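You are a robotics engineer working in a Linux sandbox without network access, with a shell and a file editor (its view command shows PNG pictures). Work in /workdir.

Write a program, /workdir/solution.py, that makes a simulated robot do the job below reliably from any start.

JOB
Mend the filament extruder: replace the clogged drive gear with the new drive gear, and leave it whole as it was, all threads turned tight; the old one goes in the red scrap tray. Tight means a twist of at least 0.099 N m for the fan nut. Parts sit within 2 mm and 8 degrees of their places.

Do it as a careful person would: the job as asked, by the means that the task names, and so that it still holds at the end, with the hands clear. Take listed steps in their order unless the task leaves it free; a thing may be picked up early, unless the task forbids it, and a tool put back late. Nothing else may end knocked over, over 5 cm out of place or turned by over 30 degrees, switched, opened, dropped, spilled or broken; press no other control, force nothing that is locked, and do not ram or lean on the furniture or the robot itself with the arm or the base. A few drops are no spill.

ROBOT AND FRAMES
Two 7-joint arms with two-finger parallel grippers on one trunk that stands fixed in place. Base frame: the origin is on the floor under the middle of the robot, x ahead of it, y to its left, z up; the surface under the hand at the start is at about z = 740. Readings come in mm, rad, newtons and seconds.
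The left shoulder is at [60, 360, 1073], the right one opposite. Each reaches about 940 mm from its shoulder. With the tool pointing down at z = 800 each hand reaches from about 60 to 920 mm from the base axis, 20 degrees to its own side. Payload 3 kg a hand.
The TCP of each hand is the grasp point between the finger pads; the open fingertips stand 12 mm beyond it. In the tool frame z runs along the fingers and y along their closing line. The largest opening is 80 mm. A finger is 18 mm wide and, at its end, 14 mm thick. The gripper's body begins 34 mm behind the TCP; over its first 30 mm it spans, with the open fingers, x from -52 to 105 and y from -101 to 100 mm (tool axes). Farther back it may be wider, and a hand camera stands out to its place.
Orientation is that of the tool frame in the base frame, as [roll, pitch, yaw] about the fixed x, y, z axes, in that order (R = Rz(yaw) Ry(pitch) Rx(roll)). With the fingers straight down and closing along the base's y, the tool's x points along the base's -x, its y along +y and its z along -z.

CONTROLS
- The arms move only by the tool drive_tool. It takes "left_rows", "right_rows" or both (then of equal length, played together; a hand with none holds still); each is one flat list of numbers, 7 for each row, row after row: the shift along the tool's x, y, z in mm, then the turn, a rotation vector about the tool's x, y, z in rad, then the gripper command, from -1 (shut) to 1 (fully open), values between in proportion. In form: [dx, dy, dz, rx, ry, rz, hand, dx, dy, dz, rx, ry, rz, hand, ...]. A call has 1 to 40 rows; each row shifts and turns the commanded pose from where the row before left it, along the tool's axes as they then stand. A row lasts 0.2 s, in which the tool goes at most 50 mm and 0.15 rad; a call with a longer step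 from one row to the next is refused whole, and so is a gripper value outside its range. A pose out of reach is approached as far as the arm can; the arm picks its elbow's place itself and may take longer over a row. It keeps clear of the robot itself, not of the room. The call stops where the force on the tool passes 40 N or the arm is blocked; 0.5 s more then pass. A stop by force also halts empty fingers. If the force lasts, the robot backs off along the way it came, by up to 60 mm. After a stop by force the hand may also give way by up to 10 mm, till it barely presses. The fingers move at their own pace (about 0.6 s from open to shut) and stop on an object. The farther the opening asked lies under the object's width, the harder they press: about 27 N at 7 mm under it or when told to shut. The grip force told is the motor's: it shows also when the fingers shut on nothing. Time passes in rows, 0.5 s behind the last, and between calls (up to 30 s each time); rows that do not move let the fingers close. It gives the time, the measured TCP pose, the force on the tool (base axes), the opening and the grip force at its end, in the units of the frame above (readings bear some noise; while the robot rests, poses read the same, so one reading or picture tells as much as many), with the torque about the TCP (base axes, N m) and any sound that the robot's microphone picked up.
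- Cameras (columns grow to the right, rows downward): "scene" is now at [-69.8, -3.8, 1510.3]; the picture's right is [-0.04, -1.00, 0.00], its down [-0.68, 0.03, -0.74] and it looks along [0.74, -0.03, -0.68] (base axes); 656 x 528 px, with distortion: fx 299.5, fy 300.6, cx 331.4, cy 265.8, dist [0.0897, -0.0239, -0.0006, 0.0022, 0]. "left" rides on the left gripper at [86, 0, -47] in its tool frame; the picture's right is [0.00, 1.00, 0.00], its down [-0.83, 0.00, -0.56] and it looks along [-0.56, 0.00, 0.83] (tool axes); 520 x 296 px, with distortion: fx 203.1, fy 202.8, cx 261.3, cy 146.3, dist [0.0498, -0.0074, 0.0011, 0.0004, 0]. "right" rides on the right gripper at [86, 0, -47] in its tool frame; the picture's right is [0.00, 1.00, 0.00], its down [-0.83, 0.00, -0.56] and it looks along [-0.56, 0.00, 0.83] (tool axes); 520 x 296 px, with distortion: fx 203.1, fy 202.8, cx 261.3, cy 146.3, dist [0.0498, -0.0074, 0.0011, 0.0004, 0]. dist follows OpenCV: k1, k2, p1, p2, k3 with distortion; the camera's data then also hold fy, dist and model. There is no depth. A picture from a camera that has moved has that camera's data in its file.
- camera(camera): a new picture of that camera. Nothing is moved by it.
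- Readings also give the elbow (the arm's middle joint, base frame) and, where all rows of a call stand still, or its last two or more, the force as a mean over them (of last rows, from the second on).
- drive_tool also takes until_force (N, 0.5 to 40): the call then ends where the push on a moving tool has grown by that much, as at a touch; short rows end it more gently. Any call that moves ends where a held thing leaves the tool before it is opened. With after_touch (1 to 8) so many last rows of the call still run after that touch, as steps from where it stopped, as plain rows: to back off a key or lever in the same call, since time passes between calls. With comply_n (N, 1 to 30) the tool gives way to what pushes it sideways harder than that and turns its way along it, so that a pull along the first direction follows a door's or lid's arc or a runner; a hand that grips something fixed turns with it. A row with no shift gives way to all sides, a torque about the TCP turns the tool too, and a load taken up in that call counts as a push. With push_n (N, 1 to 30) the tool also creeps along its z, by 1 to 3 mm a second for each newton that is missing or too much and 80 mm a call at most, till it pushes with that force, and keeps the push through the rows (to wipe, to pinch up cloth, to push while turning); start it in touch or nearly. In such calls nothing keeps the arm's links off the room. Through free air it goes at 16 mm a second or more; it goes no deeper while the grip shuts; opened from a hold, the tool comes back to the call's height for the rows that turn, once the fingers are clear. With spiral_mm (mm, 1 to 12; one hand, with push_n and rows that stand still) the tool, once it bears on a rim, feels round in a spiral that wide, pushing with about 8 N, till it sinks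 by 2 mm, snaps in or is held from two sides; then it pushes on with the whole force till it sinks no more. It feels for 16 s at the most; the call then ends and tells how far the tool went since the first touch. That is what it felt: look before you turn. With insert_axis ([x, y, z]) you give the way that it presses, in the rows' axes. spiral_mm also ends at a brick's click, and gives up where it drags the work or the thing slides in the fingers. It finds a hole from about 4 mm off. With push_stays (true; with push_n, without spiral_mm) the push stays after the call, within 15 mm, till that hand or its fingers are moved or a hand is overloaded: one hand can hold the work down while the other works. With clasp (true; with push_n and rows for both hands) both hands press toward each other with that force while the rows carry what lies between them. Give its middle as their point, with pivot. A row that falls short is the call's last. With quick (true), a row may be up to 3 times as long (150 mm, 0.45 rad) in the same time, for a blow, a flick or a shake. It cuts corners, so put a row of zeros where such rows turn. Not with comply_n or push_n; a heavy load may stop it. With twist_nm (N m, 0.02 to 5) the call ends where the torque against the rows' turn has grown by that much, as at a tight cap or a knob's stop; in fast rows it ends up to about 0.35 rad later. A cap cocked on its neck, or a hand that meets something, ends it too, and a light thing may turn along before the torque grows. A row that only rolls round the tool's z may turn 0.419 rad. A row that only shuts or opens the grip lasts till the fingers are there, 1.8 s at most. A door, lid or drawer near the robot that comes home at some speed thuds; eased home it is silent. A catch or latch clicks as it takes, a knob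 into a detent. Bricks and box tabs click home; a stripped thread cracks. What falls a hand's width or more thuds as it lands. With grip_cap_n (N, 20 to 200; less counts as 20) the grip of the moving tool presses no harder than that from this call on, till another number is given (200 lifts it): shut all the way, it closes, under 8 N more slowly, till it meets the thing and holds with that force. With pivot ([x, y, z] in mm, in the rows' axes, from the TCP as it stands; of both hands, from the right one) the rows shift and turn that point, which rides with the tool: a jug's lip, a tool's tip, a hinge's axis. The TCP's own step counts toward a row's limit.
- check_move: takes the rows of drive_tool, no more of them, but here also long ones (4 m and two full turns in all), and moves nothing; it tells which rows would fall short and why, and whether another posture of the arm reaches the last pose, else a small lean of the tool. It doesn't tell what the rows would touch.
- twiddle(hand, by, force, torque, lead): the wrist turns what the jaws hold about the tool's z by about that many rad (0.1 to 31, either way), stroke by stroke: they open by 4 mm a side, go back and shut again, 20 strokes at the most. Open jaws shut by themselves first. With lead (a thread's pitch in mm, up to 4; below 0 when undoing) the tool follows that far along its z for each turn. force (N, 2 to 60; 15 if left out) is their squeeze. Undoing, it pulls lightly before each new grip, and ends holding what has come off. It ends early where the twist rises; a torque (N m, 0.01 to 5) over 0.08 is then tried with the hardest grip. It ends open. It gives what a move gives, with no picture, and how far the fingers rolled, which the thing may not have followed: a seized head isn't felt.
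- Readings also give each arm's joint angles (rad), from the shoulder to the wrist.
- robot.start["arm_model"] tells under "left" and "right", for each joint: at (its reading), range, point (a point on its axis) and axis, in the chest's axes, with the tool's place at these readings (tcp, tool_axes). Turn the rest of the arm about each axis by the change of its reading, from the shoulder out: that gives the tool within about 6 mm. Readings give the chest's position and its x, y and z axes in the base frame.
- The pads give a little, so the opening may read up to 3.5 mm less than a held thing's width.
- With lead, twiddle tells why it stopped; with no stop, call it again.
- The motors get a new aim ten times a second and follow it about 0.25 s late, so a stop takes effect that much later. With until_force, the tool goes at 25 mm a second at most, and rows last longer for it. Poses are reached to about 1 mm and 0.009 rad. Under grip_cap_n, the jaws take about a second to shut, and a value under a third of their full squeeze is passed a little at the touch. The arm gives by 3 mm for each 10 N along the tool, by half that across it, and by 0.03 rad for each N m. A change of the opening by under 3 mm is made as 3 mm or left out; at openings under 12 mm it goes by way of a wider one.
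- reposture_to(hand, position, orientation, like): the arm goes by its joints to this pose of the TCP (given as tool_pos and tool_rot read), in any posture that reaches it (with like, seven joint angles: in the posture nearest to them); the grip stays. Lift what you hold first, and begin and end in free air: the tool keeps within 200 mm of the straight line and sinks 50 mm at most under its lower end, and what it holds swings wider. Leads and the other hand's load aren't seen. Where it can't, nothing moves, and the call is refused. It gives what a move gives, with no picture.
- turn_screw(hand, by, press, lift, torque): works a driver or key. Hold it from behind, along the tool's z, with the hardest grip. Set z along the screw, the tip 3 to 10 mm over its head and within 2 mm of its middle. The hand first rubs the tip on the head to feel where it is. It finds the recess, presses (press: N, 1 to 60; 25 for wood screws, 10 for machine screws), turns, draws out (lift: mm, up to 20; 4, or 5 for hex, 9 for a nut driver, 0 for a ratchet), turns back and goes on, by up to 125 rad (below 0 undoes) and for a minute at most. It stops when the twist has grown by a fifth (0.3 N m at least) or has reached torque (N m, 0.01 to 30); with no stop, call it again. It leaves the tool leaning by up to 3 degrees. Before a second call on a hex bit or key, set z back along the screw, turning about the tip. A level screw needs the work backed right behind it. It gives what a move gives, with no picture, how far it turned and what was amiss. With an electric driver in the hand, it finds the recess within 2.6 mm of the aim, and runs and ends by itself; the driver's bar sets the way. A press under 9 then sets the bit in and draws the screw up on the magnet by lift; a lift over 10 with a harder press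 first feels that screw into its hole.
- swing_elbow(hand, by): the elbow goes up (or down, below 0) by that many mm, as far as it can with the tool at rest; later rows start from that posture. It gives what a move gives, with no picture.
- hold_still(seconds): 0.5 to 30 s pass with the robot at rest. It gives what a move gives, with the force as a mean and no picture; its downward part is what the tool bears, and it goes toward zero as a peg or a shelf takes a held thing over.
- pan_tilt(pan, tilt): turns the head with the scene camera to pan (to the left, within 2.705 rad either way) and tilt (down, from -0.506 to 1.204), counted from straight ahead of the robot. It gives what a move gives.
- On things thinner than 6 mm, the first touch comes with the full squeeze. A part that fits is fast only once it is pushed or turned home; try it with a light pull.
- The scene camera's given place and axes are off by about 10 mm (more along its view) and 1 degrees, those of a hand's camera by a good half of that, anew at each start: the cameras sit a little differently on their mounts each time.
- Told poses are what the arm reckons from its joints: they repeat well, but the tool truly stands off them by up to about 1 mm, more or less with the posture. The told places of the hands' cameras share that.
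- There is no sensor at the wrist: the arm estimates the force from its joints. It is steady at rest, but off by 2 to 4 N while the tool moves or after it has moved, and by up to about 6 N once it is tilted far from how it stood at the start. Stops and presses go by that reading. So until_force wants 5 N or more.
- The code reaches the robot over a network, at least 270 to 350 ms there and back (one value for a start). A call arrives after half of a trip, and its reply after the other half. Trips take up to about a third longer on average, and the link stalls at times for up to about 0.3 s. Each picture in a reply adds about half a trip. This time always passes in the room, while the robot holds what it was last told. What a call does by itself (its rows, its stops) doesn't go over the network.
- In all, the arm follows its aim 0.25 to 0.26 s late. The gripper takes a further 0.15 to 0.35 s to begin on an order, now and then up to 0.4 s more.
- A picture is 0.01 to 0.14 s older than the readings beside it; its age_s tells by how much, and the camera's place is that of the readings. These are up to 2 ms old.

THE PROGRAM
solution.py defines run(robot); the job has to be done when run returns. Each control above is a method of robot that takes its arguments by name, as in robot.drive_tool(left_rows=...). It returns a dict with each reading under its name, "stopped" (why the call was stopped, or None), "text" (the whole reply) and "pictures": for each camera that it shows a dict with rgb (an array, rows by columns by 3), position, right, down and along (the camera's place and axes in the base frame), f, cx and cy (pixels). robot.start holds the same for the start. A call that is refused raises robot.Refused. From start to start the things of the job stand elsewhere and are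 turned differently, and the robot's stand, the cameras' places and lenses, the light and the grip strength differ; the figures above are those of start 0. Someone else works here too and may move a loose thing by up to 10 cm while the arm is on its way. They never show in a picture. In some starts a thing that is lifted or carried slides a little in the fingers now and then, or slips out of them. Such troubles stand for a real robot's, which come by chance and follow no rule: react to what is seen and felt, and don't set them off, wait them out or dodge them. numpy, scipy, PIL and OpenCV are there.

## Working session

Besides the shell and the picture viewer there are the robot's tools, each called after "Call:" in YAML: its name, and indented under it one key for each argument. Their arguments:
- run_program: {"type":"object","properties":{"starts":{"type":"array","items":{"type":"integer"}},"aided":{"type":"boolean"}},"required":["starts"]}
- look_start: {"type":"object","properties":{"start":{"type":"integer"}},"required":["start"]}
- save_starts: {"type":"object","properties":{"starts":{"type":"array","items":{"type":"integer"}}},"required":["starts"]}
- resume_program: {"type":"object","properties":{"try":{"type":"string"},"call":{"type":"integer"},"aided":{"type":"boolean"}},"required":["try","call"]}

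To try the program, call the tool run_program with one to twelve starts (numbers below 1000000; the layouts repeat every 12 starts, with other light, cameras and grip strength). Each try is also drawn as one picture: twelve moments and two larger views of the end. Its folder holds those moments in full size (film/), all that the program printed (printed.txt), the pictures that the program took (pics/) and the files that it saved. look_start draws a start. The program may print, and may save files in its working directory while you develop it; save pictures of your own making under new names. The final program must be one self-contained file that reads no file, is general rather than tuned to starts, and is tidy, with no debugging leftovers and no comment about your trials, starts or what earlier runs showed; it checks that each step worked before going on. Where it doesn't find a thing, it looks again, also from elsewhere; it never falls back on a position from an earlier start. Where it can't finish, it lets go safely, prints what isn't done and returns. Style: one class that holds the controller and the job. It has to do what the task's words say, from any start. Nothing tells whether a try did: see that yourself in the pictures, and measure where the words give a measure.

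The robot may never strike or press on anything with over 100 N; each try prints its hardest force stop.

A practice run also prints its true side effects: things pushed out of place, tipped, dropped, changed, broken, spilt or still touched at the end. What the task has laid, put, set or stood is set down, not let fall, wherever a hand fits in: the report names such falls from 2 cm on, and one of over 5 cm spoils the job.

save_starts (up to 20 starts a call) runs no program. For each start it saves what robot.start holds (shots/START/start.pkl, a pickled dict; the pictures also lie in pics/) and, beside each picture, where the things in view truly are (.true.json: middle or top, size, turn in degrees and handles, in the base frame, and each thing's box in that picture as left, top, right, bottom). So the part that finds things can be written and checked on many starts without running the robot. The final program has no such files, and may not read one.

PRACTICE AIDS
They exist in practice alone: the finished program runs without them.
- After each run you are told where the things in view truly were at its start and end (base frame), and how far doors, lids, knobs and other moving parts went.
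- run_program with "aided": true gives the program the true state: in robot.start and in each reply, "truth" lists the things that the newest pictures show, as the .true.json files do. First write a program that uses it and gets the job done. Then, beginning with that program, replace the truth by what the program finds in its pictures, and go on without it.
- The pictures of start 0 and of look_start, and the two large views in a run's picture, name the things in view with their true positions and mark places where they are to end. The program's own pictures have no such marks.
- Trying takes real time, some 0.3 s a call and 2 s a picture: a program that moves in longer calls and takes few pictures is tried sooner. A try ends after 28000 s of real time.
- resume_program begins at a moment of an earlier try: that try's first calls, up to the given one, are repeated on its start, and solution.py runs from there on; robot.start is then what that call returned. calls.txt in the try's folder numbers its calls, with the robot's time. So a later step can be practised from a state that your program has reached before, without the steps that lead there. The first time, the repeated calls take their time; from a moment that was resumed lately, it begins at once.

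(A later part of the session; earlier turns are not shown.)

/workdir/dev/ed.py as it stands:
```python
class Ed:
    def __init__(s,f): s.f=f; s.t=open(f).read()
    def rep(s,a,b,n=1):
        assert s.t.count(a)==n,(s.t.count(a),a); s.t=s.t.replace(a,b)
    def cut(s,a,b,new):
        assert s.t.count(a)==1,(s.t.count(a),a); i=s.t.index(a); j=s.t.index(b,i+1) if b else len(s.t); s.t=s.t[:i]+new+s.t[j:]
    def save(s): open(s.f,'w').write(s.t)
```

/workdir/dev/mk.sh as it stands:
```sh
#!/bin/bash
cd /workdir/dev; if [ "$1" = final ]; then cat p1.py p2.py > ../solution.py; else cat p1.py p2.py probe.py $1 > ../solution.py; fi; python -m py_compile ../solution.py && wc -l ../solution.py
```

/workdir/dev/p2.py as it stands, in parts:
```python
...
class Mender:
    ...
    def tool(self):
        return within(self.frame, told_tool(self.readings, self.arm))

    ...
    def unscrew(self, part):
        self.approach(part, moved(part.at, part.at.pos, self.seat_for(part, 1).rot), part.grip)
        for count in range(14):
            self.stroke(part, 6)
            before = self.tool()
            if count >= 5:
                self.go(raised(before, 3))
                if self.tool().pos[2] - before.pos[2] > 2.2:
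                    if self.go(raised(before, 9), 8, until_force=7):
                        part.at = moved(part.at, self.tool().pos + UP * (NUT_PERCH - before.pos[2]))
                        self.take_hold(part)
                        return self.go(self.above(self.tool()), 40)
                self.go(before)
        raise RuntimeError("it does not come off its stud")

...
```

```bash
cd /workdir/dev; cat p1.py
```

```text
"""Replaces the clogged drive gear of the filament extruder.

Edge models of the kit are fitted to the hand cameras' pictures. All places are kept in the
station's frame: origin on the board under the motor shaft, x away from the nozzle, z up (mm).
"""
from contextlib import suppress
from itertools import product
from types import SimpleNamespace as Record

import cv2
import numpy as np
from numpy.linalg import norm
from scipy.ndimage import maximum_filter1d
from scipy.optimize import least_squares
from scipy.spatial.transform import Rotation

UP = np.array([0.0, 0.0, 1.0])
LEVEL = np.eye(3)
DOWN = np.diag([-1.0, 1.0, -1.0])


# ---------------------------------------------------------------- poses

def turned(vector):
    return Rotation.from_rotvec(vector).as_matrix()


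def turn_of(rot):
    return Rotation.from_matrix(rot).as_rotvec()


def yawed(angle):
    return turned(UP * angle)


def wrapped(angle):
    return (angle + np.pi) % (2 * np.pi) - np.pi


def placed(pos=(0, 0, 0), rot=LEVEL, solid=None):
    return Record(pos=np.array(pos, float), rot=rot, solid=solid)


def moved(thing, pos, rot=None):
    return Record(**{**vars(thing), "pos": np.array(pos, float), "rot": thing.rot if rot is None else rot})


def raised(thing, height):
    return moved(thing, thing.pos + UP * height)


def carried(frame, thing):
    """The thing, given in the frame's coordinates, in those that the frame is given in."""
    return moved(thing, frame.pos + frame.rot @ thing.pos, frame.rot @ thing.rot)


def within(frame, thing):
    """The thing in the frame's coordinates."""
    return moved(thing, (thing.pos - frame.pos) @ frame.rot, frame.rot.T @ thing.rot)


def inverse(frame):
    return within(frame, placed())


def spread(thing, points):
    return points @ thing.rot.T + thing.pos


def posed(stance):
    """The tool's pose for a stance: place, yaw, and tilt about x and y."""
    return placed(stance[:3], turned((*stance[4:6], 0)) @ yawed(stance[3]) @ DOWN)


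# ---------------------------------------------------------------- shapes

def line(a, b, step=2.0):
    """Points along a straight edge, each with the edge's direction."""
    a, b = np.array(a, float), np.array(b, float)
    count = max(2, int(norm(b - a) / step))
    along = (np.arange(count)[:, None] + 0.5) / count
    return np.c_[a + along * (b - a), np.tile((b - a) / norm(b - a), (count, 1))]


def ring(x, y, z, radius):
    count = max(12, int(radius) * 4)
    a = (np.arange(count) + 0.5) * 2 * np.pi / count
    return np.c_[x + radius * np.cos(a), y + radius * np.sin(a), np.full(count, z), -np.sin(a), np.cos(a), 0 * a]


def box_edges(box, step=2.0):
    low, high = box[0::2], box[1::2]
    edges = []
    for k in range(3):
        i, j = (k + 1) % 3, (k + 2) % 3
        if high[k] - low[k] > 2.5:
            for u in {low[i], high[i]}:
                for v in {low[j], high[j]}:
                    a, b = np.zeros(3), np.zeros(3)
                    a[[i, j, k]] = u, v, low[k] + 0.7
                    b[[i, j, k]] = u, v, high[k] - 0.7
                    edges.append(line(a, b, step))
    return np.vstack(edges)


def shape(boxes=(), rods=(), marks=(), dull_boxes=(), dull_rods=()):
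    """A solid of boxes (x0, x1, y0, y1, z0, z1) and upright rods (x, y, radius, z0, z1).

    Marks are further edges. Dull pieces take up room, but have no edges to go by.
    """
    def rims(boxes, rods, step):
        return [np.zeros((0, 6)), *(box_edges(box, step) for box in boxes),
                *(ring(x, y, z, radius) for x, y, radius, *ends in rods for z in ends)]

    all_boxes, all_rods = [*boxes, *dull_boxes], [*rods, *dull_rods]
    return Record(edges=np.vstack([*rims(boxes, rods, 2.0), *marks]), sides=list(rods),
                  boxes=np.array(all_boxes, float).reshape(-1, 6), rods=all_rods,
                  cloud=np.vstack(rims(all_boxes, all_rods, 5.0))[:, :3])


def outline(solid, eye):
    edges = [solid.edges]
    for x, y, radius, z0, z1 in solid.sides:
        distance = np.hypot(eye[0] - x, eye[1] - y)
        if distance > 1.5 * radius:
            for side in (-1, 1):
                a = np.arctan2(eye[1] - y, eye[0] - x) + side * np.arccos(radius / distance)
                u, v = x + radius * np.cos(a), y + radius * np.sin(a)
                edges.append(line((u, v, z0 + 0.7), (u, v, z1 - 0.7), 1.5))
    return np.vstack(edges)


def crossing(box, points, rays, grow):
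    """Where the rays from the points enter and leave the box."""
    rays = np.where(abs(rays) < 1e-9, 1e-9, rays)
    a, b = (box[0::2] - grow - points) / rays, (box[1::2] + grow - points) / rays
    return np.minimum(a, b).max(1), np.maximum(a, b).min(1)


def hides(solid, points, eye, grow=-0.15):
    """Which of the points the solid hides from the eye (all in the solid's frame)."""
    rays = eye - points
    hidden = np.zeros(len(points), bool)
    for box in solid.boxes:
        enter, leave = crossing(box, points, rays, grow)
        hidden |= np.maximum(enter, 0) < np.minimum(leave, 1)
    flat = (rays[:, :2] ** 2).sum(1) + 1e-9
    for x, y, radius, z0, z1 in solid.rods:
        off = points[:, :2] - (x, y)
        half = (off * rays[:, :2]).sum(1)
        root = np.sqrt(np.maximum(half ** 2 - flat * ((off ** 2).sum(1) - (radius + grow) ** 2), 0))
        enter, leave = crossing(np.array([z0, z1]), points[:, 2:], rays[:, 2:], grow)
        hidden |= np.maximum(enter, (-half - root) / flat).clip(0) < np.minimum(leave, (root - half) / flat).clip(max=1)
    return hidden


def covered(things, points, eye, grow):
    hidden = np.zeros(len(points), bool)
    for thing in things:
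        hidden |= hides(thing.solid, (points - thing.pos) @ thing.rot, (eye - thing.pos) @ thing.rot, grow)
    return hidden


def over(box, points, grow=0.0):
    return ((points[..., :2] > np.subtract(box[0:4:2], grow)) & (points[..., :2] < np.add(box[1:4:2], grow))).all(-1)


def finger_boxes(inner, outer):
    """The room that the fingers take up at openings from inner to outer."""
    return [(-width, width, *sorted((side * (inner / 2 + near), side * (outer / 2 + far))), back, front)
            for side in (-1, 1) for width, near, far, back, front in ((9.5, -0.5, 15, -9, 12.3), (13, 4, 27, -45, -6))]


def corners_of(box):
    return np.array([(x, y, z) for x in box[:2] for y in box[2:4] for z in box[4:]], float)


def floor_under(points):
    return 0.0 if over(MAT_BOX, points, 3).any() else TABLE[5]


def lift_needed(boxes, pose, cloud, margin):
    """How far boxes that ride on the pose have to rise to be clear of the floor and of the cloud."""
    points, lifts = (cloud - pose.pos) @ pose.rot, []
    for box in np.array(boxes, float):
        enter, leave = crossing(box, points, -pose.rot[2], margin)
        corners = spread(pose, corners_of(box))
        lifts.append(leave[enter < leave].max(initial=floor_under(corners) + margin / 3 - corners[:, 2].min()))
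    return max(lifts)


# ---------------------------------------------------------------- pictures

def make_view(picture):
    """A picture with its camera, posed as the robot tells it. Blinds are what the hand itself puts in the way."""
    image = cv2.GaussianBlur(picture["rgb"].astype(np.float32), (0, 0), 0.6)
    axes = np.array([picture["right"], picture["down"], picture["along"]]).T
    return Record(image=image, slope=(cv2.Sobel(image, -1, 1, 0) / 8, cv2.Sobel(image, -1, 0, 1) / 8),
                  lens=np.array([[picture["f"], 0, picture["cx"]], [0, picture["fy"], picture["cy"]], [0, 0, 1]]),
                  dist=np.array(picture["dist"], float), blinds=[],
                  pos=np.array(picture["position"], float), rot=turned(turn_of(axes)))


def corrected(view, error):
    """The view shifted and turned along its own axes by the error of its camera's mount."""
    return moved(view, view.pos + view.rot @ error[:3], view.rot @ turned(error[3:]))


def project(view, points):
    local = (points - view.pos) @ view.rot
    depth = np.maximum(local[..., 2], 1.0)
    x, y = local[..., 0] / depth, local[..., 1] / depth
    k1, k2, p1, p2, k3 = view.dist
    r = np.minimum(x * x + y * y, 3.5)
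    gain = 1 + r * (k1 + r * (k2 + r * k3))
    flat = np.stack([x * gain + 2 * p1 * x * y + p2 * (r + 2 * x * x),
                     y * gain + 2 * p2 * x * y + p1 * (r + 2 * y * y)], -1)
    return flat * np.diag(view.lens)[:2] + view.lens[:2, 2]


def on_level(view, pixels, z):
    flat = cv2.undistortPoints(np.array(pixels, float).reshape(-1, 1, 2), view.lens, view.dist).reshape(-1, 2)
    rays = np.c_[flat, np.ones(len(flat))] @ view.rot.T
    return view.pos + rays * (z - view.pos[2]) / np.minimum(rays[:, 2:], -1e-3)


def sample(image, pixels, mode=cv2.INTER_LINEAR):
    pixels = pixels.astype(np.float32)
    return cv2.remap(image, pixels[..., 0], pixels[..., 1], mode, borderMode=cv2.BORDER_REPLICATE)


def in_picture(view, pixels):
    height, width = view.image.shape[:2]
    return (pixels > 2).all(-1) & (pixels < (width - 3, height - 3)).all(-1)


def seen_edges(view, thing, others):
    """The thing's edge points that show in the view, with their pixels and the normals there."""
    eye = within(thing, view).pos
    edges = outline(thing.solid, eye)
    edges = edges[~hides(thing.solid, edges[:, :3], eye)]
    points = spread(thing, edges[:, :3])
    pixels = project(view, points)
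    shows = in_picture(view, pixels) & ~covered([*others, *view.blinds], points, view.pos, 0.5)
    points, pixels = points[shows], pixels[shows]
    along = project(view, points + 0.1 * edges[shows, 3:] @ thing.rot.T) - pixels
    return Record(view=view, points=points, pixels=pixels, shown=shows.sum() / max(len(shows), 1),
                  normals=along[:, ::-1] * (1, -1) / (norm(along, axis=1)[:, None] + 1e-9))


def sightings(views, thing, others):
    """The thing's edges in each of the views that shows enough of them."""
    return [seen for seen in (seen_edges(view, thing, others) for view in views) if len(seen.points) > 12]


def edge_score(view, pixels, normals):
    """How well rows of pixels lie on edges of the picture that run the expected way."""
    gx, gy = (sample(slope, pixels) for slope in view.slope)
    nx, ny = normals[:, :1].astype(np.float32), normals[:, 1:].astype(np.float32)
    across, along = norm(gx * nx + gy * ny, axis=-1), norm(gx * ny - gy * nx, axis=-1)
    return ((across - 0.6 * along) / (across + along + 10)).mean(-1)


def nearest_edges(view, pixels, normals, reach):
    """How far along each normal the picture has an edge, and how much that is worth."""
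    steps = np.arange(-reach - 1, reach + 1.01, 0.5)
    track = pixels[:, None] + steps[:, None] * normals[:, None]
    aside = (normals[:, ::-1] * (0.8, -0.8))[:, None]
    colours = sum(sample(view.image, track + k * aside, cv2.INTER_CUBIC) for k in (-1, 0, 1)) / 3
    slope = norm(colours[:, 2:] - colours[:, :-2], axis=2)
    before, peak, after, steps = slope[:, :-2], slope[:, 1:-1], slope[:, 2:], steps[2:-2]
    merit = (peak >= before) * (peak >= after) * np.minimum(peak, 60) * np.exp(-(steps / reach) ** 2)
    best = np.arange(len(pixels)), merit.argmax(1)
    bend = np.minimum(before[best] - 2 * peak[best] + after[best], -1e-6)
    weight = np.clip((peak[best] - 3) / 15, 0, 1) * (merit[best] > 0)
    return np.where(weight > 0, steps[best[1]] + 0.25 * (before[best] - after[best]) / bend, 0), weight


def search(views, thing, others, span, step=0.7, turns=(0.0,)):
    """The thing shifted on its level and turned about the upright, as it fits the pictures best."""
    steps = np.arange(-round(span / step), round(span / step) + 1) * step
    shifts = np.array([(x, y, 0) for x in steps for y in steps])
    fits = []
    for turn in turns:
        fit, scores = moved(thing, thing.pos, yawed(turn) @ thing.rot), -1e-6 * norm(shifts, axis=1)
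        for seen in sightings(views, fit, others):
            some = slice(None, None, 1 + len(seen.points) // 200)
            scores += edge_score(seen.view, project(seen.view, seen.points[some] + shifts[:, None]), seen.normals[some])
        fit.pos, fit.score = fit.pos + shifts[scores.argmax()], scores.max() / len(views)
        fits.append(fit)
    return max(fits, key=lambda fit: fit.score)


def edge_pulls(seen, pivot, reach):
    """For each edge point: how a shift and a turn move it across the edge, how far off it is, and its weight."""
    pull = 100 * np.stack([((project(seen.view, seen.points + 0.01 * axis) - seen.pixels) * seen.normals).sum(1)
                           for axis in LEVEL], 1)
    return pull, np.cross(seen.points - pivot, pull), *nearest_edges(seen.view, seen.pixels, seen.normals, reach)


def refine(views, thing, others, slack, axes=LEVEL, reaches=(2.0, 1.5, 1.2)):
    """Pulls the thing's edges onto the pictures'; slack is how far it may shift and turn along the axes."""
    change, prior, fit = np.zeros(6), 1 / np.square(slack), moved(thing, thing.pos)
    sights = sightings(views, fit, others)
    for reach in reaches:
        if sights:
            shift, turn, miss, weight = map(np.concatenate, zip(*(edge_pulls(seen, fit.pos, reach) for seen in sights)))
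            slopes, step = np.c_[shift @ axes, turn @ axes], np.zeros(6)
            for _ in range(6):
                trusted = slopes.T * weight / (1 + ((miss - slopes @ step) / (reach / 3)) ** 2)
                step = np.linalg.solve(trusted @ slopes + np.diag(prior), trusted @ miss - prior * change)
            change += step
            fit = moved(thing, thing.pos + axes @ change[:3], turned(axes @ change[3:]) @ thing.rot)
            sights = sightings(views, fit, others)
    fit.sights, fit.count = sights, sum(len(seen.points) for seen in sights)
    fit.score = sum(edge_score(seen.view, seen.pixels[None], seen.normals)[0] * len(seen.points) / fit.count
                    for seen in sights)
    return fit


def tinted(colours, tint):
    r, g, b = np.moveaxis(colours, -1, 0)
    return {"orange": lambda: (r > 1.4 * g) & (g > 1.4 * b) & (g > 0.3 * r) & (r > 50),
            "brass": lambda: (r > 1.5 * b) & (g > 1.4 * b) & (g > 0.55 * r),
            "brown": lambda: (r > 1.1 * g) & (g > 1.15 * b) & (r < 2.1 * g),
            "red": lambda: (r > 2 * g) & (r > 1.8 * b) & (g < 1.5 * b + 5),
            "blue": lambda: (b > 1.45 * r) & (b > 1.25 * g),
            "teal": lambda: (g > 1.2 * r) & (b > 1.15 * r) & (b < 1.2 * g),
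            "grey": lambda: np.ptp(colours, axis=-1) < 0.22 * colours.max(-1) + 5}[tint]()


def share(view, pixels, tint, scales=(0.2, 0.4, 0.55, 0.7, 0.85)):
    """How much of the area that the pixels outline has the tint."""
    middle = pixels.mean(0)
    return tinted(sample(view.image, middle + np.multiply.outer(scales, pixels - middle)), tint).mean()


def tint_of(fit, tint):
    return sum(share(seen.view, seen.pixels, tint) * len(seen.points) / fit.count for seen in fit.sights)


def overlap(fit, tint, others):
    """How well the thing's silhouette and the tinted area round it agree, from 0 to 1."""
    both = either = 1
    for seen in fit.sights:
        view, low, high = seen.view, seen.pixels.min(0) - 6, seen.pixels.max(0) + 6
        pixels = np.mgrid[low[0]:high[0], low[1]:high[1]].reshape(2, -1).T[::1 + int(np.prod(high - low) // 20000)]
        ground = on_level(view, pixels, -20)
        free = ~covered([*others, *view.blinds], ground, view.pos, 1)
        inside, marked = covered([fit], ground, view.pos, 0), tinted(sample(view.image, pixels[None])[0], tint)
        both, either = both + (free & inside & marked).sum(), either + (free & (inside | marked)).sum()
    return both / either


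def roughness(fit, z0, z1):
    """How speckled the side of a round thing looks between these heights."""
    radius, total = fit.solid.rods[0][2], 0
    for seen in fit.sights:
        eye = within(fit, seen.view).pos
        angles = np.arctan2(eye[1], eye[0]) + np.linspace(-1, 1, 25)
        skin = np.array([[(radius * np.cos(a), radius * np.sin(a), z) for a in angles]
                         for z in np.arange(z0, z1 + 0.1)])
        light = sample(np.log(seen.view.image[..., 0] + 20), project(seen.view, spread(fit, skin)), cv2.INTER_CUBIC)
        total += abs(np.diff(light, 2, axis=0)).mean()
    return total


def hub_contrast(fit):
    """Above 0 if the fan's hub looks light where its top is taken to be, and dark where its bottom is."""
    total = 0
    for seen in fit.sights:
        eye = within(fit, seen.view).pos - UP * 5
        circles = [spread(fit, ring(0, 0, 10 * (eye[2] > 0), radius)[None, :, :3]) for radius in (4, 19)]
        hub, rim = (np.median(sample(seen.view.image, project(seen.view, circle))) for circle in circles)
        total += eye[2] / norm(eye) * (np.log((hub + 5) / (rim + 5)) - 0.55)
    return total


def patches(mask, least):
    """The pixels of each connected patch of the mask."""
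    joined = cv2.morphologyEx(mask.astype(np.uint8), cv2.MORPH_CLOSE, np.ones((3, 3), np.uint8))
    count, labels, stats, _ = cv2.connectedComponentsWithStats(joined)
    return [np.argwhere(labels == k)[:, ::-1].astype(float) for k in range(1, count) if stats[k, 4] >= least]


# ---------------------------------------------------------------- the kit

BOARD_HEIGHT = 748.0
STUDS = ((-15.5, 15.5), (15.5, -15.5))
STUD_TOP, SHAFT_TOP, NUT_PERCH, MAT = 106.0, 60.0, 103.3, 0.55
MAT_BOX = (-108.4, 187.8, -257.8, 257.8, MAT, MAT)
TABLE = (-330, 186, -380, 350, -8, -8)
LABEL = (-105, -92.5, 149.6, 250.2, MAT, MAT)
CORNERS = [(a, b) for a in (1, -1) for b in (1, -1)]
RAILS = [(90.3, 140.3, y - 4, y + 4, MAT, 7.4) for y in (74, 96, 144, 166, 214, 236)]
CRADLE = [(*sorted((a * x0, a * x1)), *sorted((b * y0, b * y1)), MAT, 21.8) for a, b in CORNERS
          for x0, x1, y0, y1 in ((7.7, 27.4, 21.8, 27.4), (21.8, 27.4, 7.7, 21.8))]
STATION = shape(
    boxes=[*CRADLE, *RAILS, (-26.7, -21.3, -17.7, 4.6, 40, 55.8), (-19.4, 10.1, -19.7, -10.9, 40, 48.7),
           (-45.9, -34.1, -12.7, 0.7, MAT, 38), (-69.6, -58.1, -13.4, 5.5, 39.4, 53.2),
           (-19.1, -12.8, -42.2, -20, 41.1, 48.6)],
    rods=[(-30, -130, 8.8, MAT, 3.0), *((x, y, *rod) for x, y in STUDS for rod in ((4.3, 40, 63), (1.7, 63, 103.5)))],
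    marks=[box_edges(MAT_BOX, 6), box_edges(LABEL, 4), box_edges((-21, 21, -21, 21, 39.4, 39.4))],
    dull_boxes=[(-20.6, 20.6, -20.6, 20.6, 0, 39.3), (-54, -26.8, -15, 1.5, 39, 56), (-59, -54, -10, -4, 44, 50),
                (-77, -69.7, -10, -4, 43, 50)],
    dull_rods=[(-30, -130, 2.5, 3, 14), (0, 0, 2.5, 40, SHAFT_TOP), *((x, y, 1.5, 103.5, STUD_TOP) for x, y in STUDS)])
RIM = shape([(-110, 190, -260, 260, -8, 0)])
BACKDROP = line((205, -300, 170), (205, 300, 170), 10)[:, :3]
GRILLE = np.vstack([ring(0, 0, z, radius) for radius in (17.2, 13.7, 11.7, 9.2, 7.2, 4.7) for z in (0, 5)])
GUARD = shape([(-20, 20, -20, 20, 0, 5)],
              marks=[GRILLE[(abs(GRILLE[:, :2]) > 1.4).all(1)],
                     *(ring(15.5 * a, 15.5 * b, z, 2.15) for a, b in CORNERS for z in (0, 5))])
FAN = shape([(-20, 20, -20, 20, 0, 10)],
            marks=[*(ring(0, 0, z, radius) for z, radius in ((10, 7.3), (10, 7.3), (10, 18), (0, 18))),
                   *(ring(15.5 * a, 15.5 * b, z, 2.3) for a, b in CORNERS for z in (0, 10)),
                   *(line((2 * a, 1.1 * b, 0), (17 * a, 1.1 * b, 0)) for a, b in CORNERS),
                   *(line((1.1 * a, 2 * b, 0), (1.1 * a, 17 * b, 0)) for a, b in CORNERS)])
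FINS = [((19.9, -10.5, 3), (19.9, -10.5, 11), (19.9, 20, 11), (19.9, 20, 0)), ((11, -10.5, 11), (11, 20, 11))]
SINK = shape(rods=[(x, y, 4.6, 3, 11) for x, y in STUDS],
             marks=[*(ring(x, y, z, 2.3) for x, y in STUDS * 2 for z in (0, 11)), box_edges((-20, 20, -20, 20, 0, 0)),
                    *(line(a, b) * (s, s, 1, s, s, 1) for fin in FINS for a, b in zip(fin, fin[1:]) for s in (1, -1))],
             dull_boxes=[(-19.9, 11, -20, 10.5, 0, 11), (-11, 19.9, -10.5, 20, 0, 11), (-20, 20, -20, 20, 0, 3)])
SPACER = shape(rods=[(0, 0, 6, 0, 10)], marks=[ring(0, 0, z, 2.3) for z in (0, 10)])
NUT = shape(rods=[(0, 0, 7.9, 4, 12.4), (0, 0, 5, 0, 4)], marks=[ring(0, 0, 13, 2.1), ring(0, 0, 0, 2.2)] * 2)
GEAR = shape(rods=[(0, 0, 5.9, 0, 20.8)], marks=[ring(0, 0, z, 2.7) for z in (0, 21)] * 2)
TRAY = shape(marks=[box_edges((-45, 45, -35, 35, 0, 22), 4), box_edges((-41, 41, -31, 31, 4, 22), 4)],
             dull_boxes=[(-45, 45, -35, 35, 0, 4), (-45, -41, -35, 35, 0, 22), (41, 45, -35, 35, 0, 22),
                         (-45, 45, -35, -31, 0, 22), (-45, 45, 31, 35, 0, 22)])
WHOLE = Record(**{**vars(STATION), "edges": np.vstack([STATION.edges, GUARD.edges + (0, 0, 94, 0, 0, 0)]),
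                  "boxes": np.vstack([STATION.boxes, [(-20, 20, -20, 20, 63, 74), (-20, 20, -20, 20, 84, 99)]]),
                  "rods": [*STATION.rods, *((x, y, *rod) for x, y in STUDS for rod in ((6, 74, 84), (8, 99, 113)))]})


def spot_station(view):
    """The whole extruder's rough pose in a view, by the guard's orange and the heater block's blue."""
    found = []
    for guard in patches(tinted(view.image, "orange"), 40):
        top = on_level(view, guard, BOARD_HEIGHT + 99).mean(0)
        for block in patches(tinted(view.image, "blue"), 10):
            away = (top - on_level(view, block, BOARD_HEIGHT + 50).mean(0))[:2]
            if abs(norm(away) - 64) < 25 and share(view, block, "teal", scales=(3, 4, 5)) > 0.2:
                found.append((len(guard) * len(block), top - UP * 99, np.arctan2(away[1], away[0]) - 0.06))
    if not found:
        return None
    _, pos, yaw = max(found, key=lambda pair: pair[0])
    return placed(pos, yawed(yaw), WHOLE)


def register(view, guess, others):
    """The station's pose as the view has it, from a rough guess."""
    fits = []
    for nearer in (-18, -9, 0, 9, 18):
        trial = moved(guess, guess.pos - nearer * view.rot[:, 2])
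        trial = search([view], trial, others, 10, 1.3, np.linspace(-0.18, 0.18, 9))
        fits.append(refine([view], trial, others, (5, 5, 5, 0.02, 0.02, 0.04), reaches=(5, 4, 3, 2, 1.5, 1.2)))
    return max(fits, key=lambda fit: fit.score)


def solve_mount(shots, station, slack):
    """The mount's error and the station's pose that agree best with the shots, and how far each shot is off.

    A shot is a told view with the station's pose in the camera's frame.
    """
    corners = corners_of((-60, 60, -60, 60, 0, 110))

    def shifted(values):
        return moved(station, station.pos + values[6:9], turned(values[9:]) @ station.rot)

    def gaps(values):
        true = spread(shifted(values), corners)
        return np.array([spread(carried(corrected(view, values[:6]), seen), corners) - true for view, seen in shots])

    scale = np.r_[5, 5, 12, 0.015, 0.015, 0.015, slack]
    best = least_squares(lambda values: np.r_[gaps(values).ravel(), values / scale], np.zeros(12),
                         x_scale=scale, loss="soft_l1").x
    return best[:6], shifted(best), norm(gaps(best), axis=2).mean(1)


def strays(view, known, tint):
    """The pixels of each thing that lies on or near the mat and is none of the known ones."""
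    marked = norm(np.concatenate(view.slope, -1), axis=-1) > 8
    rows, columns = np.nonzero(marked if tint == "grey" else marked | tinted(view.image, tint))
    points = on_level(view, np.c_[columns, rows], 0)
    odd = over(TABLE, points) & (over(MAT_BOX, points, -4) | ~over(MAT_BOX, points, 11)) & ~over(LABEL, points, 4)
    odd[odd] = ~covered([*known, *view.blinds], points[odd], view.pos, 3.5)
    mask = np.zeros(view.image.shape[:2], np.uint8)
    mask[rows[odd], columns[odd]] = 1
    for pixel in seen_edges(view, placed(solid=RIM), []).pixels:
        cv2.circle(mask, pixel.round().astype(int), 4, 0, -1)
    return patches(mask, 20)
```

```bash
cd /workdir/dev; cat lift.py; python - <<'E'
from ed import Ed
e=Ed('p2.py')
e.rep("if self.tool().pos[2] - before.pos[2] > 2.2:","if self.tool().pos[2] - before.pos[2] > 1:")
e.save()
E
grep -n "before.pos\[2\] > 1" p2.py; ./mk.sh; timeout 500 python mock.py 3 | tail -8
```

```text
import sys,re,numpy as np
out=[]
for d in sys.argv[1:]:
    L=[l for l in open(d+'/log.txt') if re.match(r'\s+\d+ t\d+ ',l)]
    for a,b,c in zip(L,L[1:],L[2:]):
        if 'roll' in a.split()[2] and b.split()[2].endswith('unscrew.go'):
            z=lambda l:float(re.search(r'\[(.*?)\]',l).group(1).split(',')[2]); F=lambda l:float(re.search(r'F \[(.*?)\]',l).group(1).split(',')[2])
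            out.append((round(z(b)-z(a),1),round(F(b)-F(a),1),round(F(b),1),z(c)-z(b)>3))
out=np.array(out); print(len(out))
for dz in np.unique(out[:,0]):
    o=out[out[:,0]==dz]; print(dz,len(o),'dF',o[:,1].min(),o[:,1].max(),'F',o[:,2].min(),o[:,2].max(),'went on',int(o[:,3].sum()))
588:                if self.tool().pos[2] - before.pos[2] > 1:
1438 ../solution.py
   MOCK HIT [ -23.   23. -102.  102.  -66.  -36.] [[-14.05  15.89 106.  ]] [ 0.1 -0.1 69.4] 853.4
   MOCK HIT [ -23.   23. -102.  102.  -66.  -36.] [[-14.05  15.89 106.  ]] [ 0.1 -0.1 69.4] 853.4
   MOCK HIT [ -23.   23. -102.  102.  -66.  -36.] [[-14.05  15.89 106.  ]] [ 0.1 -0.1 69.4] 853.4
   MOCK HIT [ -23.   23. -102.  102.  -66.  -36.] [[-14.05  15.89 106.  ]] [-0.  -0.  69.4] 853.4
   MOCK HIT [ -23.   23. -102.  102.  -66.  -36.] [[-14.05  15.89 106.  ]] [-0.  -0.  69.4] 853.4
   MOCK HIT [ -23.   23. -102.  102.  -66.  -36.] [[-14.05  15.89 106.  ]] [-0.  -0.  69.4] 853.4
The extruder is mended.
t 787 hits 6 [('fan nut', [-15.4, 15.9, 99.0], np.float64(1.0)), ('fan nut', [15.8, -15.0, 99.0], np.float64(1.0)), ('fan guard', [0.0, -0.6, 94.2], np.float64(1.0)), ('cooling fan', [-0.0, -0.5, 84.2], np.float64(1.0)), ('spacer', [-15.4, 15.2, 74.3], np.float64(1.0)), ('spacer', [15.6, -16.0, 74.2], np.float64(1.0)), ('heat sink', [-0.0, -0.3, 63.2], np.float64(1.0)), ('clogged', [26.0, -120.4, 4.0], np.float64(1.0)), ('new gear', [-0.1, 0.1, 40.0], np.float64(1.0))] in tray [-0.1  9.9  4. ]
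```

```bash
cd /workdir/dev; ./mk.sh final; cp ../solution.py old/final_025.py; awk 'length>120' ../solution.py | wc -l; python -m pyflakes ../solution.py 2>/dev/null
```

```text
1329 ../solution.py
0
```

Call:
run_program:
  starts: [200,201,202,203,204,205,206,207,208,209,210,211]

```text
start 200: the program ran to its end; ended at 939 s after 492 calls; force stops 0; side effects: none; picture: runs/025_start200/film.png
truly, at the start (base frame, mm): new drive gear middle [659.0, 100.0, 758.0], turned -73.0 degrees; heat sink middle [715.0, 30.0, 816.0], turned -90.0 degrees; nylon spacer middle [699.0, 45.0, 827.0], turned -90.0 degrees; cooling fan middle [715.0, 30.0, 837.0], turned -90.0 degrees; fan guard middle [715.0, 30.0, 844.0], turned -90.0 degrees; fan nut middle [730.0, 14.0, 853.0], turned -90.0 degrees; fan nut middle [699.0, 45.0, 853.0], turned -90.0 degrees; red scrap tray top [794.0, -92.0, 752.0], turned 70.0 degrees; extruder motor middle [690.0, 19.0, 801.0], turned -90.0 degrees
truly, at the end (base frame, mm): new drive gear middle [714.0, 30.0, 798.0], turned -28.0 degrees; heat sink middle [714.0, 30.0, 816.0], turned -90.0 degrees; nylon spacer middle [730.0, 14.0, 827.0], turned -90.0 degrees; nylon spacer middle [698.0, 46.0, 827.0], turned -90.0 degrees; cooling fan middle [714.0, 30.0, 837.0], turned -90.0 degrees; fan guard middle [714.0, 29.0, 844.0], turned -90.0 degrees; fan nut middle [729.0, 14.0, 853.0], turned -13.0 degrees; fan nut middle [698.0, 45.0, 853.0], turned -41.0 degrees; clogged drive gear middle [792.0, -93.0, 762.0], turned -134.0 degrees; red scrap tray top [793.0, -92.0, 752.0], turned 70.0 degrees
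The extruder is mended.

start 201: the program ran to its end; ended at 923 s after 478 calls; force stops 0; side effects: none; picture: runs/025_start201/film.png
truly, at the start (base frame, mm): new drive gear middle [621.0, -3.0, 758.0], turned 160.0 degrees; heat sink middle [715.0, 130.0, 816.0], turned -90.0 degrees; nylon spacer middle [730.0, 114.0, 827.0], turned -90.0 degrees; nylon spacer middle [699.0, 145.0, 827.0], turned -90.0 degrees; cooling fan middle [715.0, 130.0, 837.0], turned -90.0 degrees; fan guard middle [715.0, 130.0, 844.0], turned -90.0 degrees; fan nut middle [730.0, 114.0, 853.0], turned -90.0 degrees; fan nut middle [699.0, 145.0, 853.0], turned -90.0 degrees; clogged drive gear middle [715.0, 130.0, 799.0], turned -90.0 degrees; red scrap tray top [736.0, -22.0, 752.0], turned 92.0 degrees; scrap tray middle [736.0, -22.0, 759.0], turned 92.0 degrees; extruder motor middle [690.0, 119.0, 801.0], turned -90.0 degrees
truly, at the end (base frame, mm): new drive gear middle [714.0, 130.0, 798.0], turned -159.0 degrees; heat sink middle [714.0, 130.0, 816.0], turned -90.0 degrees; nylon spacer middle [729.0, 114.0, 827.0], turned -91.0 degrees; nylon spacer middle [698.0, 145.0, 827.0], turned -91.0 degrees; cooling fan middle [714.0, 130.0, 837.0], turned -90.0 degrees; fan guard middle [714.0, 130.0, 844.0], turned -90.0 degrees; fan nut middle [729.0, 114.0, 853.0], turned -25.0 degrees; fan nut middle [698.0, 146.0, 853.0], turned -48.0 degrees; clogged drive gear middle [736.0, -23.0, 762.0], turned -136.0 degrees; red scrap tray top [735.0, -22.0, 752.0], turned 93.0 degrees
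The extruder is mended.

start 202: the program ran to its end; ended at 936 s after 508 calls; force stops 0; side effects: none; picture: runs/025_start202/film.png
truly, at the start (base frame, mm): new drive gear middle [566.0, -53.0, 758.0], turned -118.0 degrees; heat sink middle [665.0, 30.0, 816.0], turned -90.0 degrees; nylon spacer middle [680.0, 14.0, 827.0], turned -90.0 degrees; nylon spacer middle [649.0, 45.0, 827.0], turned -90.0 degrees; cooling fan middle [665.0, 30.0, 837.0], turned -90.0 degrees; fan guard middle [665.0, 30.0, 844.0], turned -90.0 degrees; fan nut middle [680.0, 14.0, 853.0], turned -90.0 degrees; fan nut middle [649.0, 45.0, 853.0], turned -90.0 degrees; red scrap tray top [727.0, -100.0, 752.0], turned 165.0 degrees; scrap tray middle [727.0, -100.0, 759.0], turned 165.0 degrees; extruder motor middle [640.0, 19.0, 801.0], turned -90.0 degrees; teal kit board middle [705.0, 30.0, 762.0], turned -90.0 degrees; extruder leaflet middle [980.0, -220.0, 873.0], turned -90.0 degrees
truly, at the end (base frame, mm): new drive gear middle [664.0, 30.0, 798.0], turned -74.0 degrees; heat sink middle [663.0, 30.0, 816.0], turned -90.0 degrees; nylon spacer middle [679.0, 14.0, 827.0], turned -90.0 degrees; nylon spacer middle [648.0, 45.0, 827.0], turned -90.0 degrees; cooling fan middle [664.0, 30.0, 837.0], turned -90.0 degrees; fan guard middle [664.0, 29.0, 844.0], turned -90.0 degrees; fan nut middle [679.0, 14.0, 853.0], turned -41.0 degrees; fan nut middle [648.0, 45.0, 853.0], turned -63.0 degrees; clogged drive gear middle [709.0, -97.0, 762.0], turned -66.0 degrees; red scrap tray top [726.0, -100.0, 752.0], turned 165.0 degrees
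heat sink: it did not go on as it was held
The extruder is mended.

start 203: the program ran to its end; ended at 884 s after 473 calls; force stops 0; side effects: none; picture: runs/025_start203/film.png
truly, at the start (base frame, mm): new drive gear middle [637.0, 73.0, 758.0], turned -43.0 degrees; heat sink middle [715.0, 180.0, 816.0], turned -90.0 degrees; nylon spacer middle [730.0, 164.0, 827.0], turned -90.0 degrees; nylon spacer middle [699.0, 195.0, 827.0], turned -90.0 degrees; cooling fan middle [715.0, 180.0, 837.0], turned -90.0 degrees; fan guard middle [715.0, 180.0, 844.0], turned -90.0 degrees; fan nut middle [730.0, 164.0, 853.0], turned -90.0 degrees; fan nut middle [699.0, 195.0, 853.0], turned -90.0 degrees; red scrap tray top [744.0, -21.0, 752.0], turned -45.0 degrees; scrap tray middle [744.0, -21.0, 759.0], turned -45.0 degrees; extruder motor middle [690.0, 169.0, 801.0], turned -90.0 degrees
truly, at the end (base frame, mm): heat sink middle [714.0, 180.0, 816.0], turned -90.0 degrees; nylon spacer middle [699.0, 196.0, 827.0], turned -90.0 degrees; cooling fan middle [714.0, 180.0, 837.0], turned -90.0 degrees; fan guard middle [714.0, 180.0, 844.0], turned -89.0 degrees; fan nut middle [729.0, 164.0, 853.0], turned -49.0 degrees; fan nut middle [698.0, 195.0, 853.0], turned -59.0 degrees; clogged drive gear middle [743.0, -22.0, 762.0], turned -130.0 degrees; red scrap tray top [743.0, -21.0, 752.0], turned -45.0 degrees; extruder motor middle [689.0, 169.0, 801.0], turned -90.0 degrees
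The extruder is mended.

start 204: the program ran to its end; ended at 945 s after 512 calls; force stops 0; side effects: none; picture: runs/025_start204/film.png
truly, at the start (base frame, mm): new drive gear middle [662.0, 105.0, 758.0], turned -27.0 degrees; heat sink middle [765.0, 130.0, 816.0], turned -90.0 degrees; nylon spacer middle [780.0, 114.0, 827.0], turned -90.0 degrees; nylon spacer middle [749.0, 145.0, 827.0], turned -90.0 degrees; cooling fan middle [765.0, 130.0, 837.0], turned -90.0 degrees; fan guard middle [765.0, 130.0, 844.0], turned -90.0 degrees; fan nut middle [780.0, 114.0, 853.0], turned -90.0 degrees; fan nut middle [749.0, 145.0, 853.0], turned -90.0 degrees; red scrap tray top [809.0, -56.0, 752.0], turned 110.0 degrees; scrap tray middle [809.0, -56.0, 759.0], turned 110.0 degrees; extruder motor middle [740.0, 119.0, 801.0], turned -90.0 degrees
truly, at the end (base frame, mm): new drive gear middle [764.0, 130.0, 798.0], turned 40.0 degrees; heat sink middle [764.0, 130.0, 816.0], turned -90.0 degrees; nylon spacer middle [779.0, 115.0, 827.0], turned -89.0 degrees; nylon spacer middle [749.0, 145.0, 827.0], turned -89.0 degrees; cooling fan middle [765.0, 130.0, 837.0], turned -90.0 degrees; fan guard middle [765.0, 129.0, 844.0], turned -90.0 degrees; fan nut middle [780.0, 114.0, 853.0], turned -7.0 degrees; fan nut middle [749.0, 145.0, 853.0], turned -34.0 degrees; clogged drive gear middle [800.0, -57.0, 762.0], turned 136.0 degrees; red scrap tray top [808.0, -56.0, 752.0], turned 110.0 degrees
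The extruder is mended.

start 205: the program ran to its end; ended at 978 s after 501 calls; force stops 0; side effects: none; picture: runs/025_start205/film.png
truly, at the start (base frame, mm): new drive gear middle [735.0, 122.0, 758.0], turned 157.0 degrees; heat sink middle [765.0, 30.0, 816.0], turned -90.0 degrees; nylon spacer middle [780.0, 14.0, 827.0], turned -90.0 degrees; nylon spacer middle [749.0, 45.0, 827.0], turned -90.0 degrees; cooling fan middle [765.0, 30.0, 837.0], turned -90.0 degrees; fan guard middle [765.0, 30.0, 844.0], turned -90.0 degrees; fan nut middle [780.0, 14.0, 853.0], turned -90.0 degrees; fan nut middle [749.0, 45.0, 853.0], turned -90.0 degrees; red scrap tray top [769.0, -177.0, 752.0], turned -134.0 degrees; scrap tray middle [769.0, -177.0, 759.0], turned -134.0 degrees; extruder motor middle [740.0, 19.0, 801.0], turned -90.0 degrees
truly, at the end (base frame, mm): new drive gear middle [764.0, 29.0, 798.0], turned 178.0 degrees; heat sink middle [764.0, 29.0, 816.0], turned -90.0 degrees; nylon spacer middle [780.0, 13.0, 827.0], turned -90.0 degrees; nylon spacer middle [748.0, 44.0, 827.0], turned -90.0 degrees; cooling fan middle [764.0, 30.0, 837.0], turned -90.0 degrees; fan guard middle [764.0, 29.0, 844.0], turned -90.0 degrees; fan nut middle [779.0, 14.0, 853.0], turned 59.0 degrees; fan nut middle [748.0, 45.0, 853.0], turned -5.0 degrees; clogged drive gear middle [769.0, -179.0, 762.0], turned -150.0 degrees; red scrap tray top [768.0, -178.0, 752.0], turned -134.0 degrees
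spacer: the new gear was moved and may be in the way
The extruder is mended.

start 206: the program ran to its end; ended at 956 s after 492 calls; force stops 0; side effects: none; picture: runs/025_start206/film.png
truly, at the start (base frame, mm): new drive gear middle [616.0, -11.0, 758.0], turned -48.0 degrees; heat sink middle [715.0, -20.0, 816.0], turned -90.0 degrees; nylon spacer middle [730.0, -36.0, 827.0], turned -90.0 degrees; nylon spacer middle [699.0, -5.0, 827.0], turned -90.0 degrees; cooling fan middle [715.0, -20.0, 837.0], turned -90.0 degrees; fan guard middle [715.0, -20.0, 844.0], turned -90.0 degrees; fan nut middle [730.0, -36.0, 853.0], turned -90.0 degrees; fan nut middle [699.0, -5.0, 853.0], turned -90.0 degrees; red scrap tray top [706.0, -225.0, 752.0], turned -152.0 degrees; scrap tray middle [706.0, -225.0, 759.0], turned -152.0 degrees; extruder motor middle [690.0, -31.0, 801.0], turned -90.0 degrees; teal kit board middle [755.0, -20.0, 762.0], turned -90.0 degrees
truly, at the end (base frame, mm): new drive gear middle [713.0, -20.0, 798.0], turned -48.0 degrees; heat sink middle [712.0, -20.0, 816.0], turned -90.0 degrees; nylon spacer middle [729.0, -35.0, 827.0], turned -90.0 degrees; nylon spacer middle [698.0, -4.0, 827.0], turned -90.0 degrees; cooling fan middle [713.0, -20.0, 837.0], turned -90.0 degrees; fan guard middle [713.0, -21.0, 844.0], turned -91.0 degrees; fan nut middle [728.0, -36.0, 853.0], turned 17.0 degrees; fan nut middle [697.0, -5.0, 853.0], turned -26.0 degrees; clogged drive gear middle [705.0, -226.0, 762.0], turned -136.0 degrees; red scrap tray top [704.0, -225.0, 752.0], turned -152.0 degrees; scrap tray middle [704.0, -225.0, 759.0], turned -152.0 degrees
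The extruder is mended.

start 207: the program ran to its end; ended at 1138 s after 539 calls; force stops 0; side effects: none; picture: runs/025_start207/film.png
truly, at the start (base frame, mm): new drive gear middle [664.0, -64.0, 758.0], turned -164.0 degrees; heat sink middle [715.0, 30.0, 816.0], turned -90.0 degrees; nylon spacer middle [730.0, 14.0, 827.0], turned -90.0 degrees; nylon spacer middle [699.0, 45.0, 827.0], turned -90.0 degrees; cooling fan middle [715.0, 30.0, 837.0], turned -90.0 degrees; fan guard middle [715.0, 30.0, 844.0], turned -90.0 degrees; fan nut middle [730.0, 14.0, 853.0], turned -90.0 degrees; fan nut middle [699.0, 45.0, 853.0], turned -90.0 degrees; red scrap tray top [746.0, -99.0, 752.0], turned -125.0 degrees; extruder motor middle [690.0, 19.0, 801.0], turned -90.0 degrees; scrap tray middle [746.0, -99.0, 759.0], turned -125.0 degrees; teal kit board middle [755.0, 30.0, 762.0], turned -90.0 degrees; red patch lead middle [851.0, 477.0, 742.0]
truly, at the end (base frame, mm): new drive gear middle [713.0, 29.0, 798.0], turned -142.0 degrees; heat sink middle [713.0, 29.0, 816.0], turned -90.0 degrees; nylon spacer middle [728.0, 13.0, 827.0], turned -91.0 degrees; nylon spacer middle [697.0, 44.0, 827.0], turned -87.0 degrees; cooling fan middle [713.0, 30.0, 837.0], turned 90.0 degrees; fan guard middle [713.0, 29.0, 844.0], turned -90.0 degrees; fan nut middle [728.0, 14.0, 853.0], turned -12.0 degrees; fan nut middle [697.0, 45.0, 853.0], turned -35.0 degrees; clogged drive gear middle [740.0, -96.0, 762.0], turned -85.0 degrees; red scrap tray top [744.0, -100.0, 752.0], turned -125.0 degrees
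fan: it slipped out of the fingers
heat sink: it slipped out of the fingers
heat sink: it slipped out of the fingers
fan: it slipped out of the fingers
The extruder is mended.

start 208: the program ran to its end; ended at 1025 s after 499 calls; force stops 0; side effects: none; picture: runs/025_start208/film.png
truly, at the start (base frame, mm): new drive gear middle [566.0, -12.0, 758.0], turned -110.0 degrees; heat sink middle [665.0, 130.0, 816.0], turned -90.0 degrees; nylon spacer middle [680.0, 114.0, 827.0], turned -90.0 degrees; nylon spacer middle [649.0, 145.0, 827.0], turned -90.0 degrees; cooling fan middle [665.0, 130.0, 837.0], turned -90.0 degrees; fan guard middle [665.0, 130.0, 844.0], turned -90.0 degrees; fan nut middle [680.0, 114.0, 853.0], turned -90.0 degrees; fan nut middle [649.0, 145.0, 853.0], turned -90.0 degrees; red scrap tray top [664.0, -77.0, 752.0], turned 52.0 degrees; scrap tray middle [664.0, -77.0, 759.0], turned 52.0 degrees; extruder motor middle [640.0, 119.0, 801.0], turned -90.0 degrees; teal kit board middle [705.0, 130.0, 762.0], turned -90.0 degrees
truly, at the end (base frame, mm): heat sink middle [664.0, 130.0, 816.0], turned 90.0 degrees; nylon spacer middle [649.0, 145.0, 827.0], turned -90.0 degrees; cooling fan middle [664.0, 130.0, 837.0], turned -90.0 degrees; fan guard middle [665.0, 129.0, 844.0], turned -90.0 degrees; fan nut middle [679.0, 114.0, 853.0], turned -52.0 degrees; fan nut middle [649.0, 145.0, 853.0], turned -55.0 degrees; clogged drive gear middle [664.0, -78.0, 762.0], turned -136.0 degrees; red scrap tray top [663.0, -77.0, 752.0], turned 52.0 degrees; extruder motor middle [639.0, 119.0, 801.0], turned -90.0 degrees
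heat sink: the heat sink is not where it was
The extruder is mended.

start 209: the program ran to its end; ended at 953 s after 508 calls; force stops 0; side effects: none; picture: runs/025_start209/film.png
truly, at the start (base frame, mm): new drive gear middle [648.0, -102.0, 758.0], turned 151.0 degrees; heat sink middle [715.0, 80.0, 816.0], turned -90.0 degrees; nylon spacer middle [730.0, 64.0, 827.0], turned -90.0 degrees; nylon spacer middle [699.0, 95.0, 827.0], turned -90.0 degrees; cooling fan middle [715.0, 80.0, 837.0], turned -90.0 degrees; fan guard middle [715.0, 80.0, 844.0], turned -90.0 degrees; fan nut middle [730.0, 64.0, 853.0], turned -90.0 degrees; fan nut middle [699.0, 95.0, 853.0], turned -90.0 degrees; red scrap tray top [785.0, -100.0, 752.0], turned -90.0 degrees; scrap tray middle [785.0, -100.0, 759.0], turned -90.0 degrees; extruder motor middle [690.0, 69.0, 801.0], turned -90.0 degrees; teal kit board middle [755.0, 80.0, 762.0], turned -90.0 degrees
truly, at the end (base frame, mm): new drive gear middle [713.0, 79.0, 798.0], turned -164.0 degrees; heat sink middle [713.0, 79.0, 816.0], turned -90.0 degrees; nylon spacer middle [728.0, 63.0, 827.0], turned -90.0 degrees; nylon spacer middle [698.0, 95.0, 827.0], turned -90.0 degrees; cooling fan middle [713.0, 80.0, 837.0], turned -90.0 degrees; fan guard middle [713.0, 79.0, 844.0], turned -90.0 degrees; fan nut middle [728.0, 64.0, 853.0], turned -24.0 degrees; fan nut middle [697.0, 95.0, 853.0], turned -55.0 degrees; clogged drive gear middle [782.0, -101.0, 762.0], turned -139.0 degrees; red scrap tray top [783.0, -101.0, 752.0], turned -90.0 degrees
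heat sink: it did not go on as it was held
The extruder is mended.

start 210: the program ran to its end; ended at 1022 s after 538 calls; force stops 0; side effects: none; picture: runs/025_start210/film.png
truly, at the start (base frame, mm): new drive gear middle [620.0, -147.0, 758.0], turned 153.0 degrees; heat sink middle [715.0, 30.0, 816.0], turned -90.0 degrees; nylon spacer middle [730.0, 14.0, 827.0], turned -90.0 degrees; nylon spacer middle [699.0, 45.0, 827.0], turned -90.0 degrees; cooling fan middle [715.0, 30.0, 837.0], turned -90.0 degrees; fan guard middle [715.0, 30.0, 844.0], turned -90.0 degrees; fan nut middle [730.0, 14.0, 853.0], turned -90.0 degrees; fan nut middle [699.0, 45.0, 853.0], turned -90.0 degrees; clogged drive gear middle [715.0, 30.0, 799.0], turned -90.0 degrees; red scrap tray top [825.0, 21.0, 752.0], turned -65.0 degrees; extruder motor middle [690.0, 19.0, 801.0], turned -90.0 degrees; teal kit board middle [755.0, 30.0, 762.0], turned -90.0 degrees; scrap tray middle [825.0, 21.0, 759.0], turned -65.0 degrees; red patch lead middle [851.0, 477.0, 742.0]
truly, at the end (base frame, mm): new drive gear middle [714.0, 30.0, 798.0], turned -132.0 degrees; heat sink middle [714.0, 30.0, 816.0], turned -90.0 degrees; nylon spacer middle [729.0, 14.0, 827.0], turned -90.0 degrees; nylon spacer middle [698.0, 45.0, 827.0], turned -89.0 degrees; cooling fan middle [714.0, 30.0, 837.0], turned -90.0 degrees; fan guard middle [713.0, 30.0, 844.0], turned -91.0 degrees; fan nut middle [729.0, 15.0, 853.0], turned -2.0 degrees; fan nut middle [698.0, 46.0, 853.0], turned -34.0 degrees; clogged drive gear middle [826.0, 20.0, 762.0], turned -178.0 degrees; red scrap tray top [823.0, 21.0, 752.0], turned -65.0 degrees
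The extruder is mended.

start 211: the program ran to its end; ended at 998 s after 506 calls; force stops 0; side effects: none; picture: runs/025_start211/film.png
truly, at the start (base frame, mm): new drive gear middle [674.0, -184.0, 758.0], turned -147.0 degrees; heat sink middle [715.0, 30.0, 816.0], turned -90.0 degrees; nylon spacer middle [730.0, 14.0, 827.0], turned -90.0 degrees; nylon spacer middle [699.0, 45.0, 827.0], turned -90.0 degrees; cooling fan middle [715.0, 30.0, 837.0], turned -90.0 degrees; fan guard middle [715.0, 30.0, 844.0], turned -90.0 degrees; fan nut middle [730.0, 14.0, 853.0], turned -90.0 degrees; fan nut middle [699.0, 45.0, 853.0], turned -90.0 degrees; red scrap tray top [785.0, -150.0, 752.0], turned -90.0 degrees; extruder motor middle [690.0, 19.0, 801.0], turned -90.0 degrees; teal kit board middle [755.0, 30.0, 762.0], turned -90.0 degrees; scrap tray middle [785.0, -150.0, 759.0], turned -90.0 degrees
truly, at the end (base frame, mm): new drive gear middle [714.0, 30.0, 798.0], turned -79.0 degrees; heat sink middle [714.0, 30.0, 816.0], turned -90.0 degrees; nylon spacer middle [730.0, 14.0, 827.0], turned -90.0 degrees; nylon spacer middle [699.0, 45.0, 827.0], turned -91.0 degrees; cooling fan middle [714.0, 30.0, 837.0], turned -90.0 degrees; fan guard middle [715.0, 29.0, 844.0], turned -90.0 degrees; fan nut middle [730.0, 14.0, 853.0], turned -14.0 degrees; fan nut middle [699.0, 45.0, 853.0], turned -42.0 degrees; clogged drive gear middle [784.0, -151.0, 762.0], turned -135.0 degrees; red scrap tray top [784.0, -150.0, 752.0], turned -90.0 degrees
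The extruder is mended.
```

```bash
cd /workdir; cmp solution.py dev/old/final_025.py && echo same; ls runs | tail -13; ls runs/025_start207 runs/025_start207/film; ls runs/025_start207/pics | wc -l; for s in 200 201 202 203 204 205 206 207 208 209 210 211; do echo "== $s"; cat runs/025_start$s/printed.txt; done; head -5 runs/025_start207/calls.txt | cut -c1-250
```

```text
same
024_start66
025_start200
025_start201
025_start202
025_start203
025_start204
025_start205
025_start206
025_start207
025_start208
025_start209
025_start210
025_start211
runs/025_start207:
calls.txt
film
film.png
pics
printed.txt
solution.py

runs/025_start207/film:
00_0s.png
01_43s.png
02_87s.png
03_127s.png
04_181s.png
05_257s.png
06_321s.png
07_468s.png
08_682s.png
09_850s.png
10_998s.png
11_1138s.png
214
== 200
The extruder is mended.
== 201
The extruder is mended.
== 202
heat sink: it did not go on as it was held
The extruder is mended.
== 203
The extruder is mended.
== 204
The extruder is mended.
== 205
spacer: the new gear was moved and may be in the way
The extruder is mended.
== 206
The extruder is mended.
== 207
fan: it slipped out of the fingers
heat sink: it slipped out of the fingers
heat sink: it slipped out of the fingers
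fan: it slipped out of the fingers
The extruder is mended.
== 208
heat sink: the heat sink is not where it was
The extruder is mended.
== 209
heat sink: it did not go on as it was held
The extruder is mended.
== 210
The extruder is mended.
== 211
The extruder is mended.
1 3.3 s drive_tool
2 7.4 s drive_tool
3 7.7 s camera
4 11.4 s drive_tool
5 11.7 s camera
```

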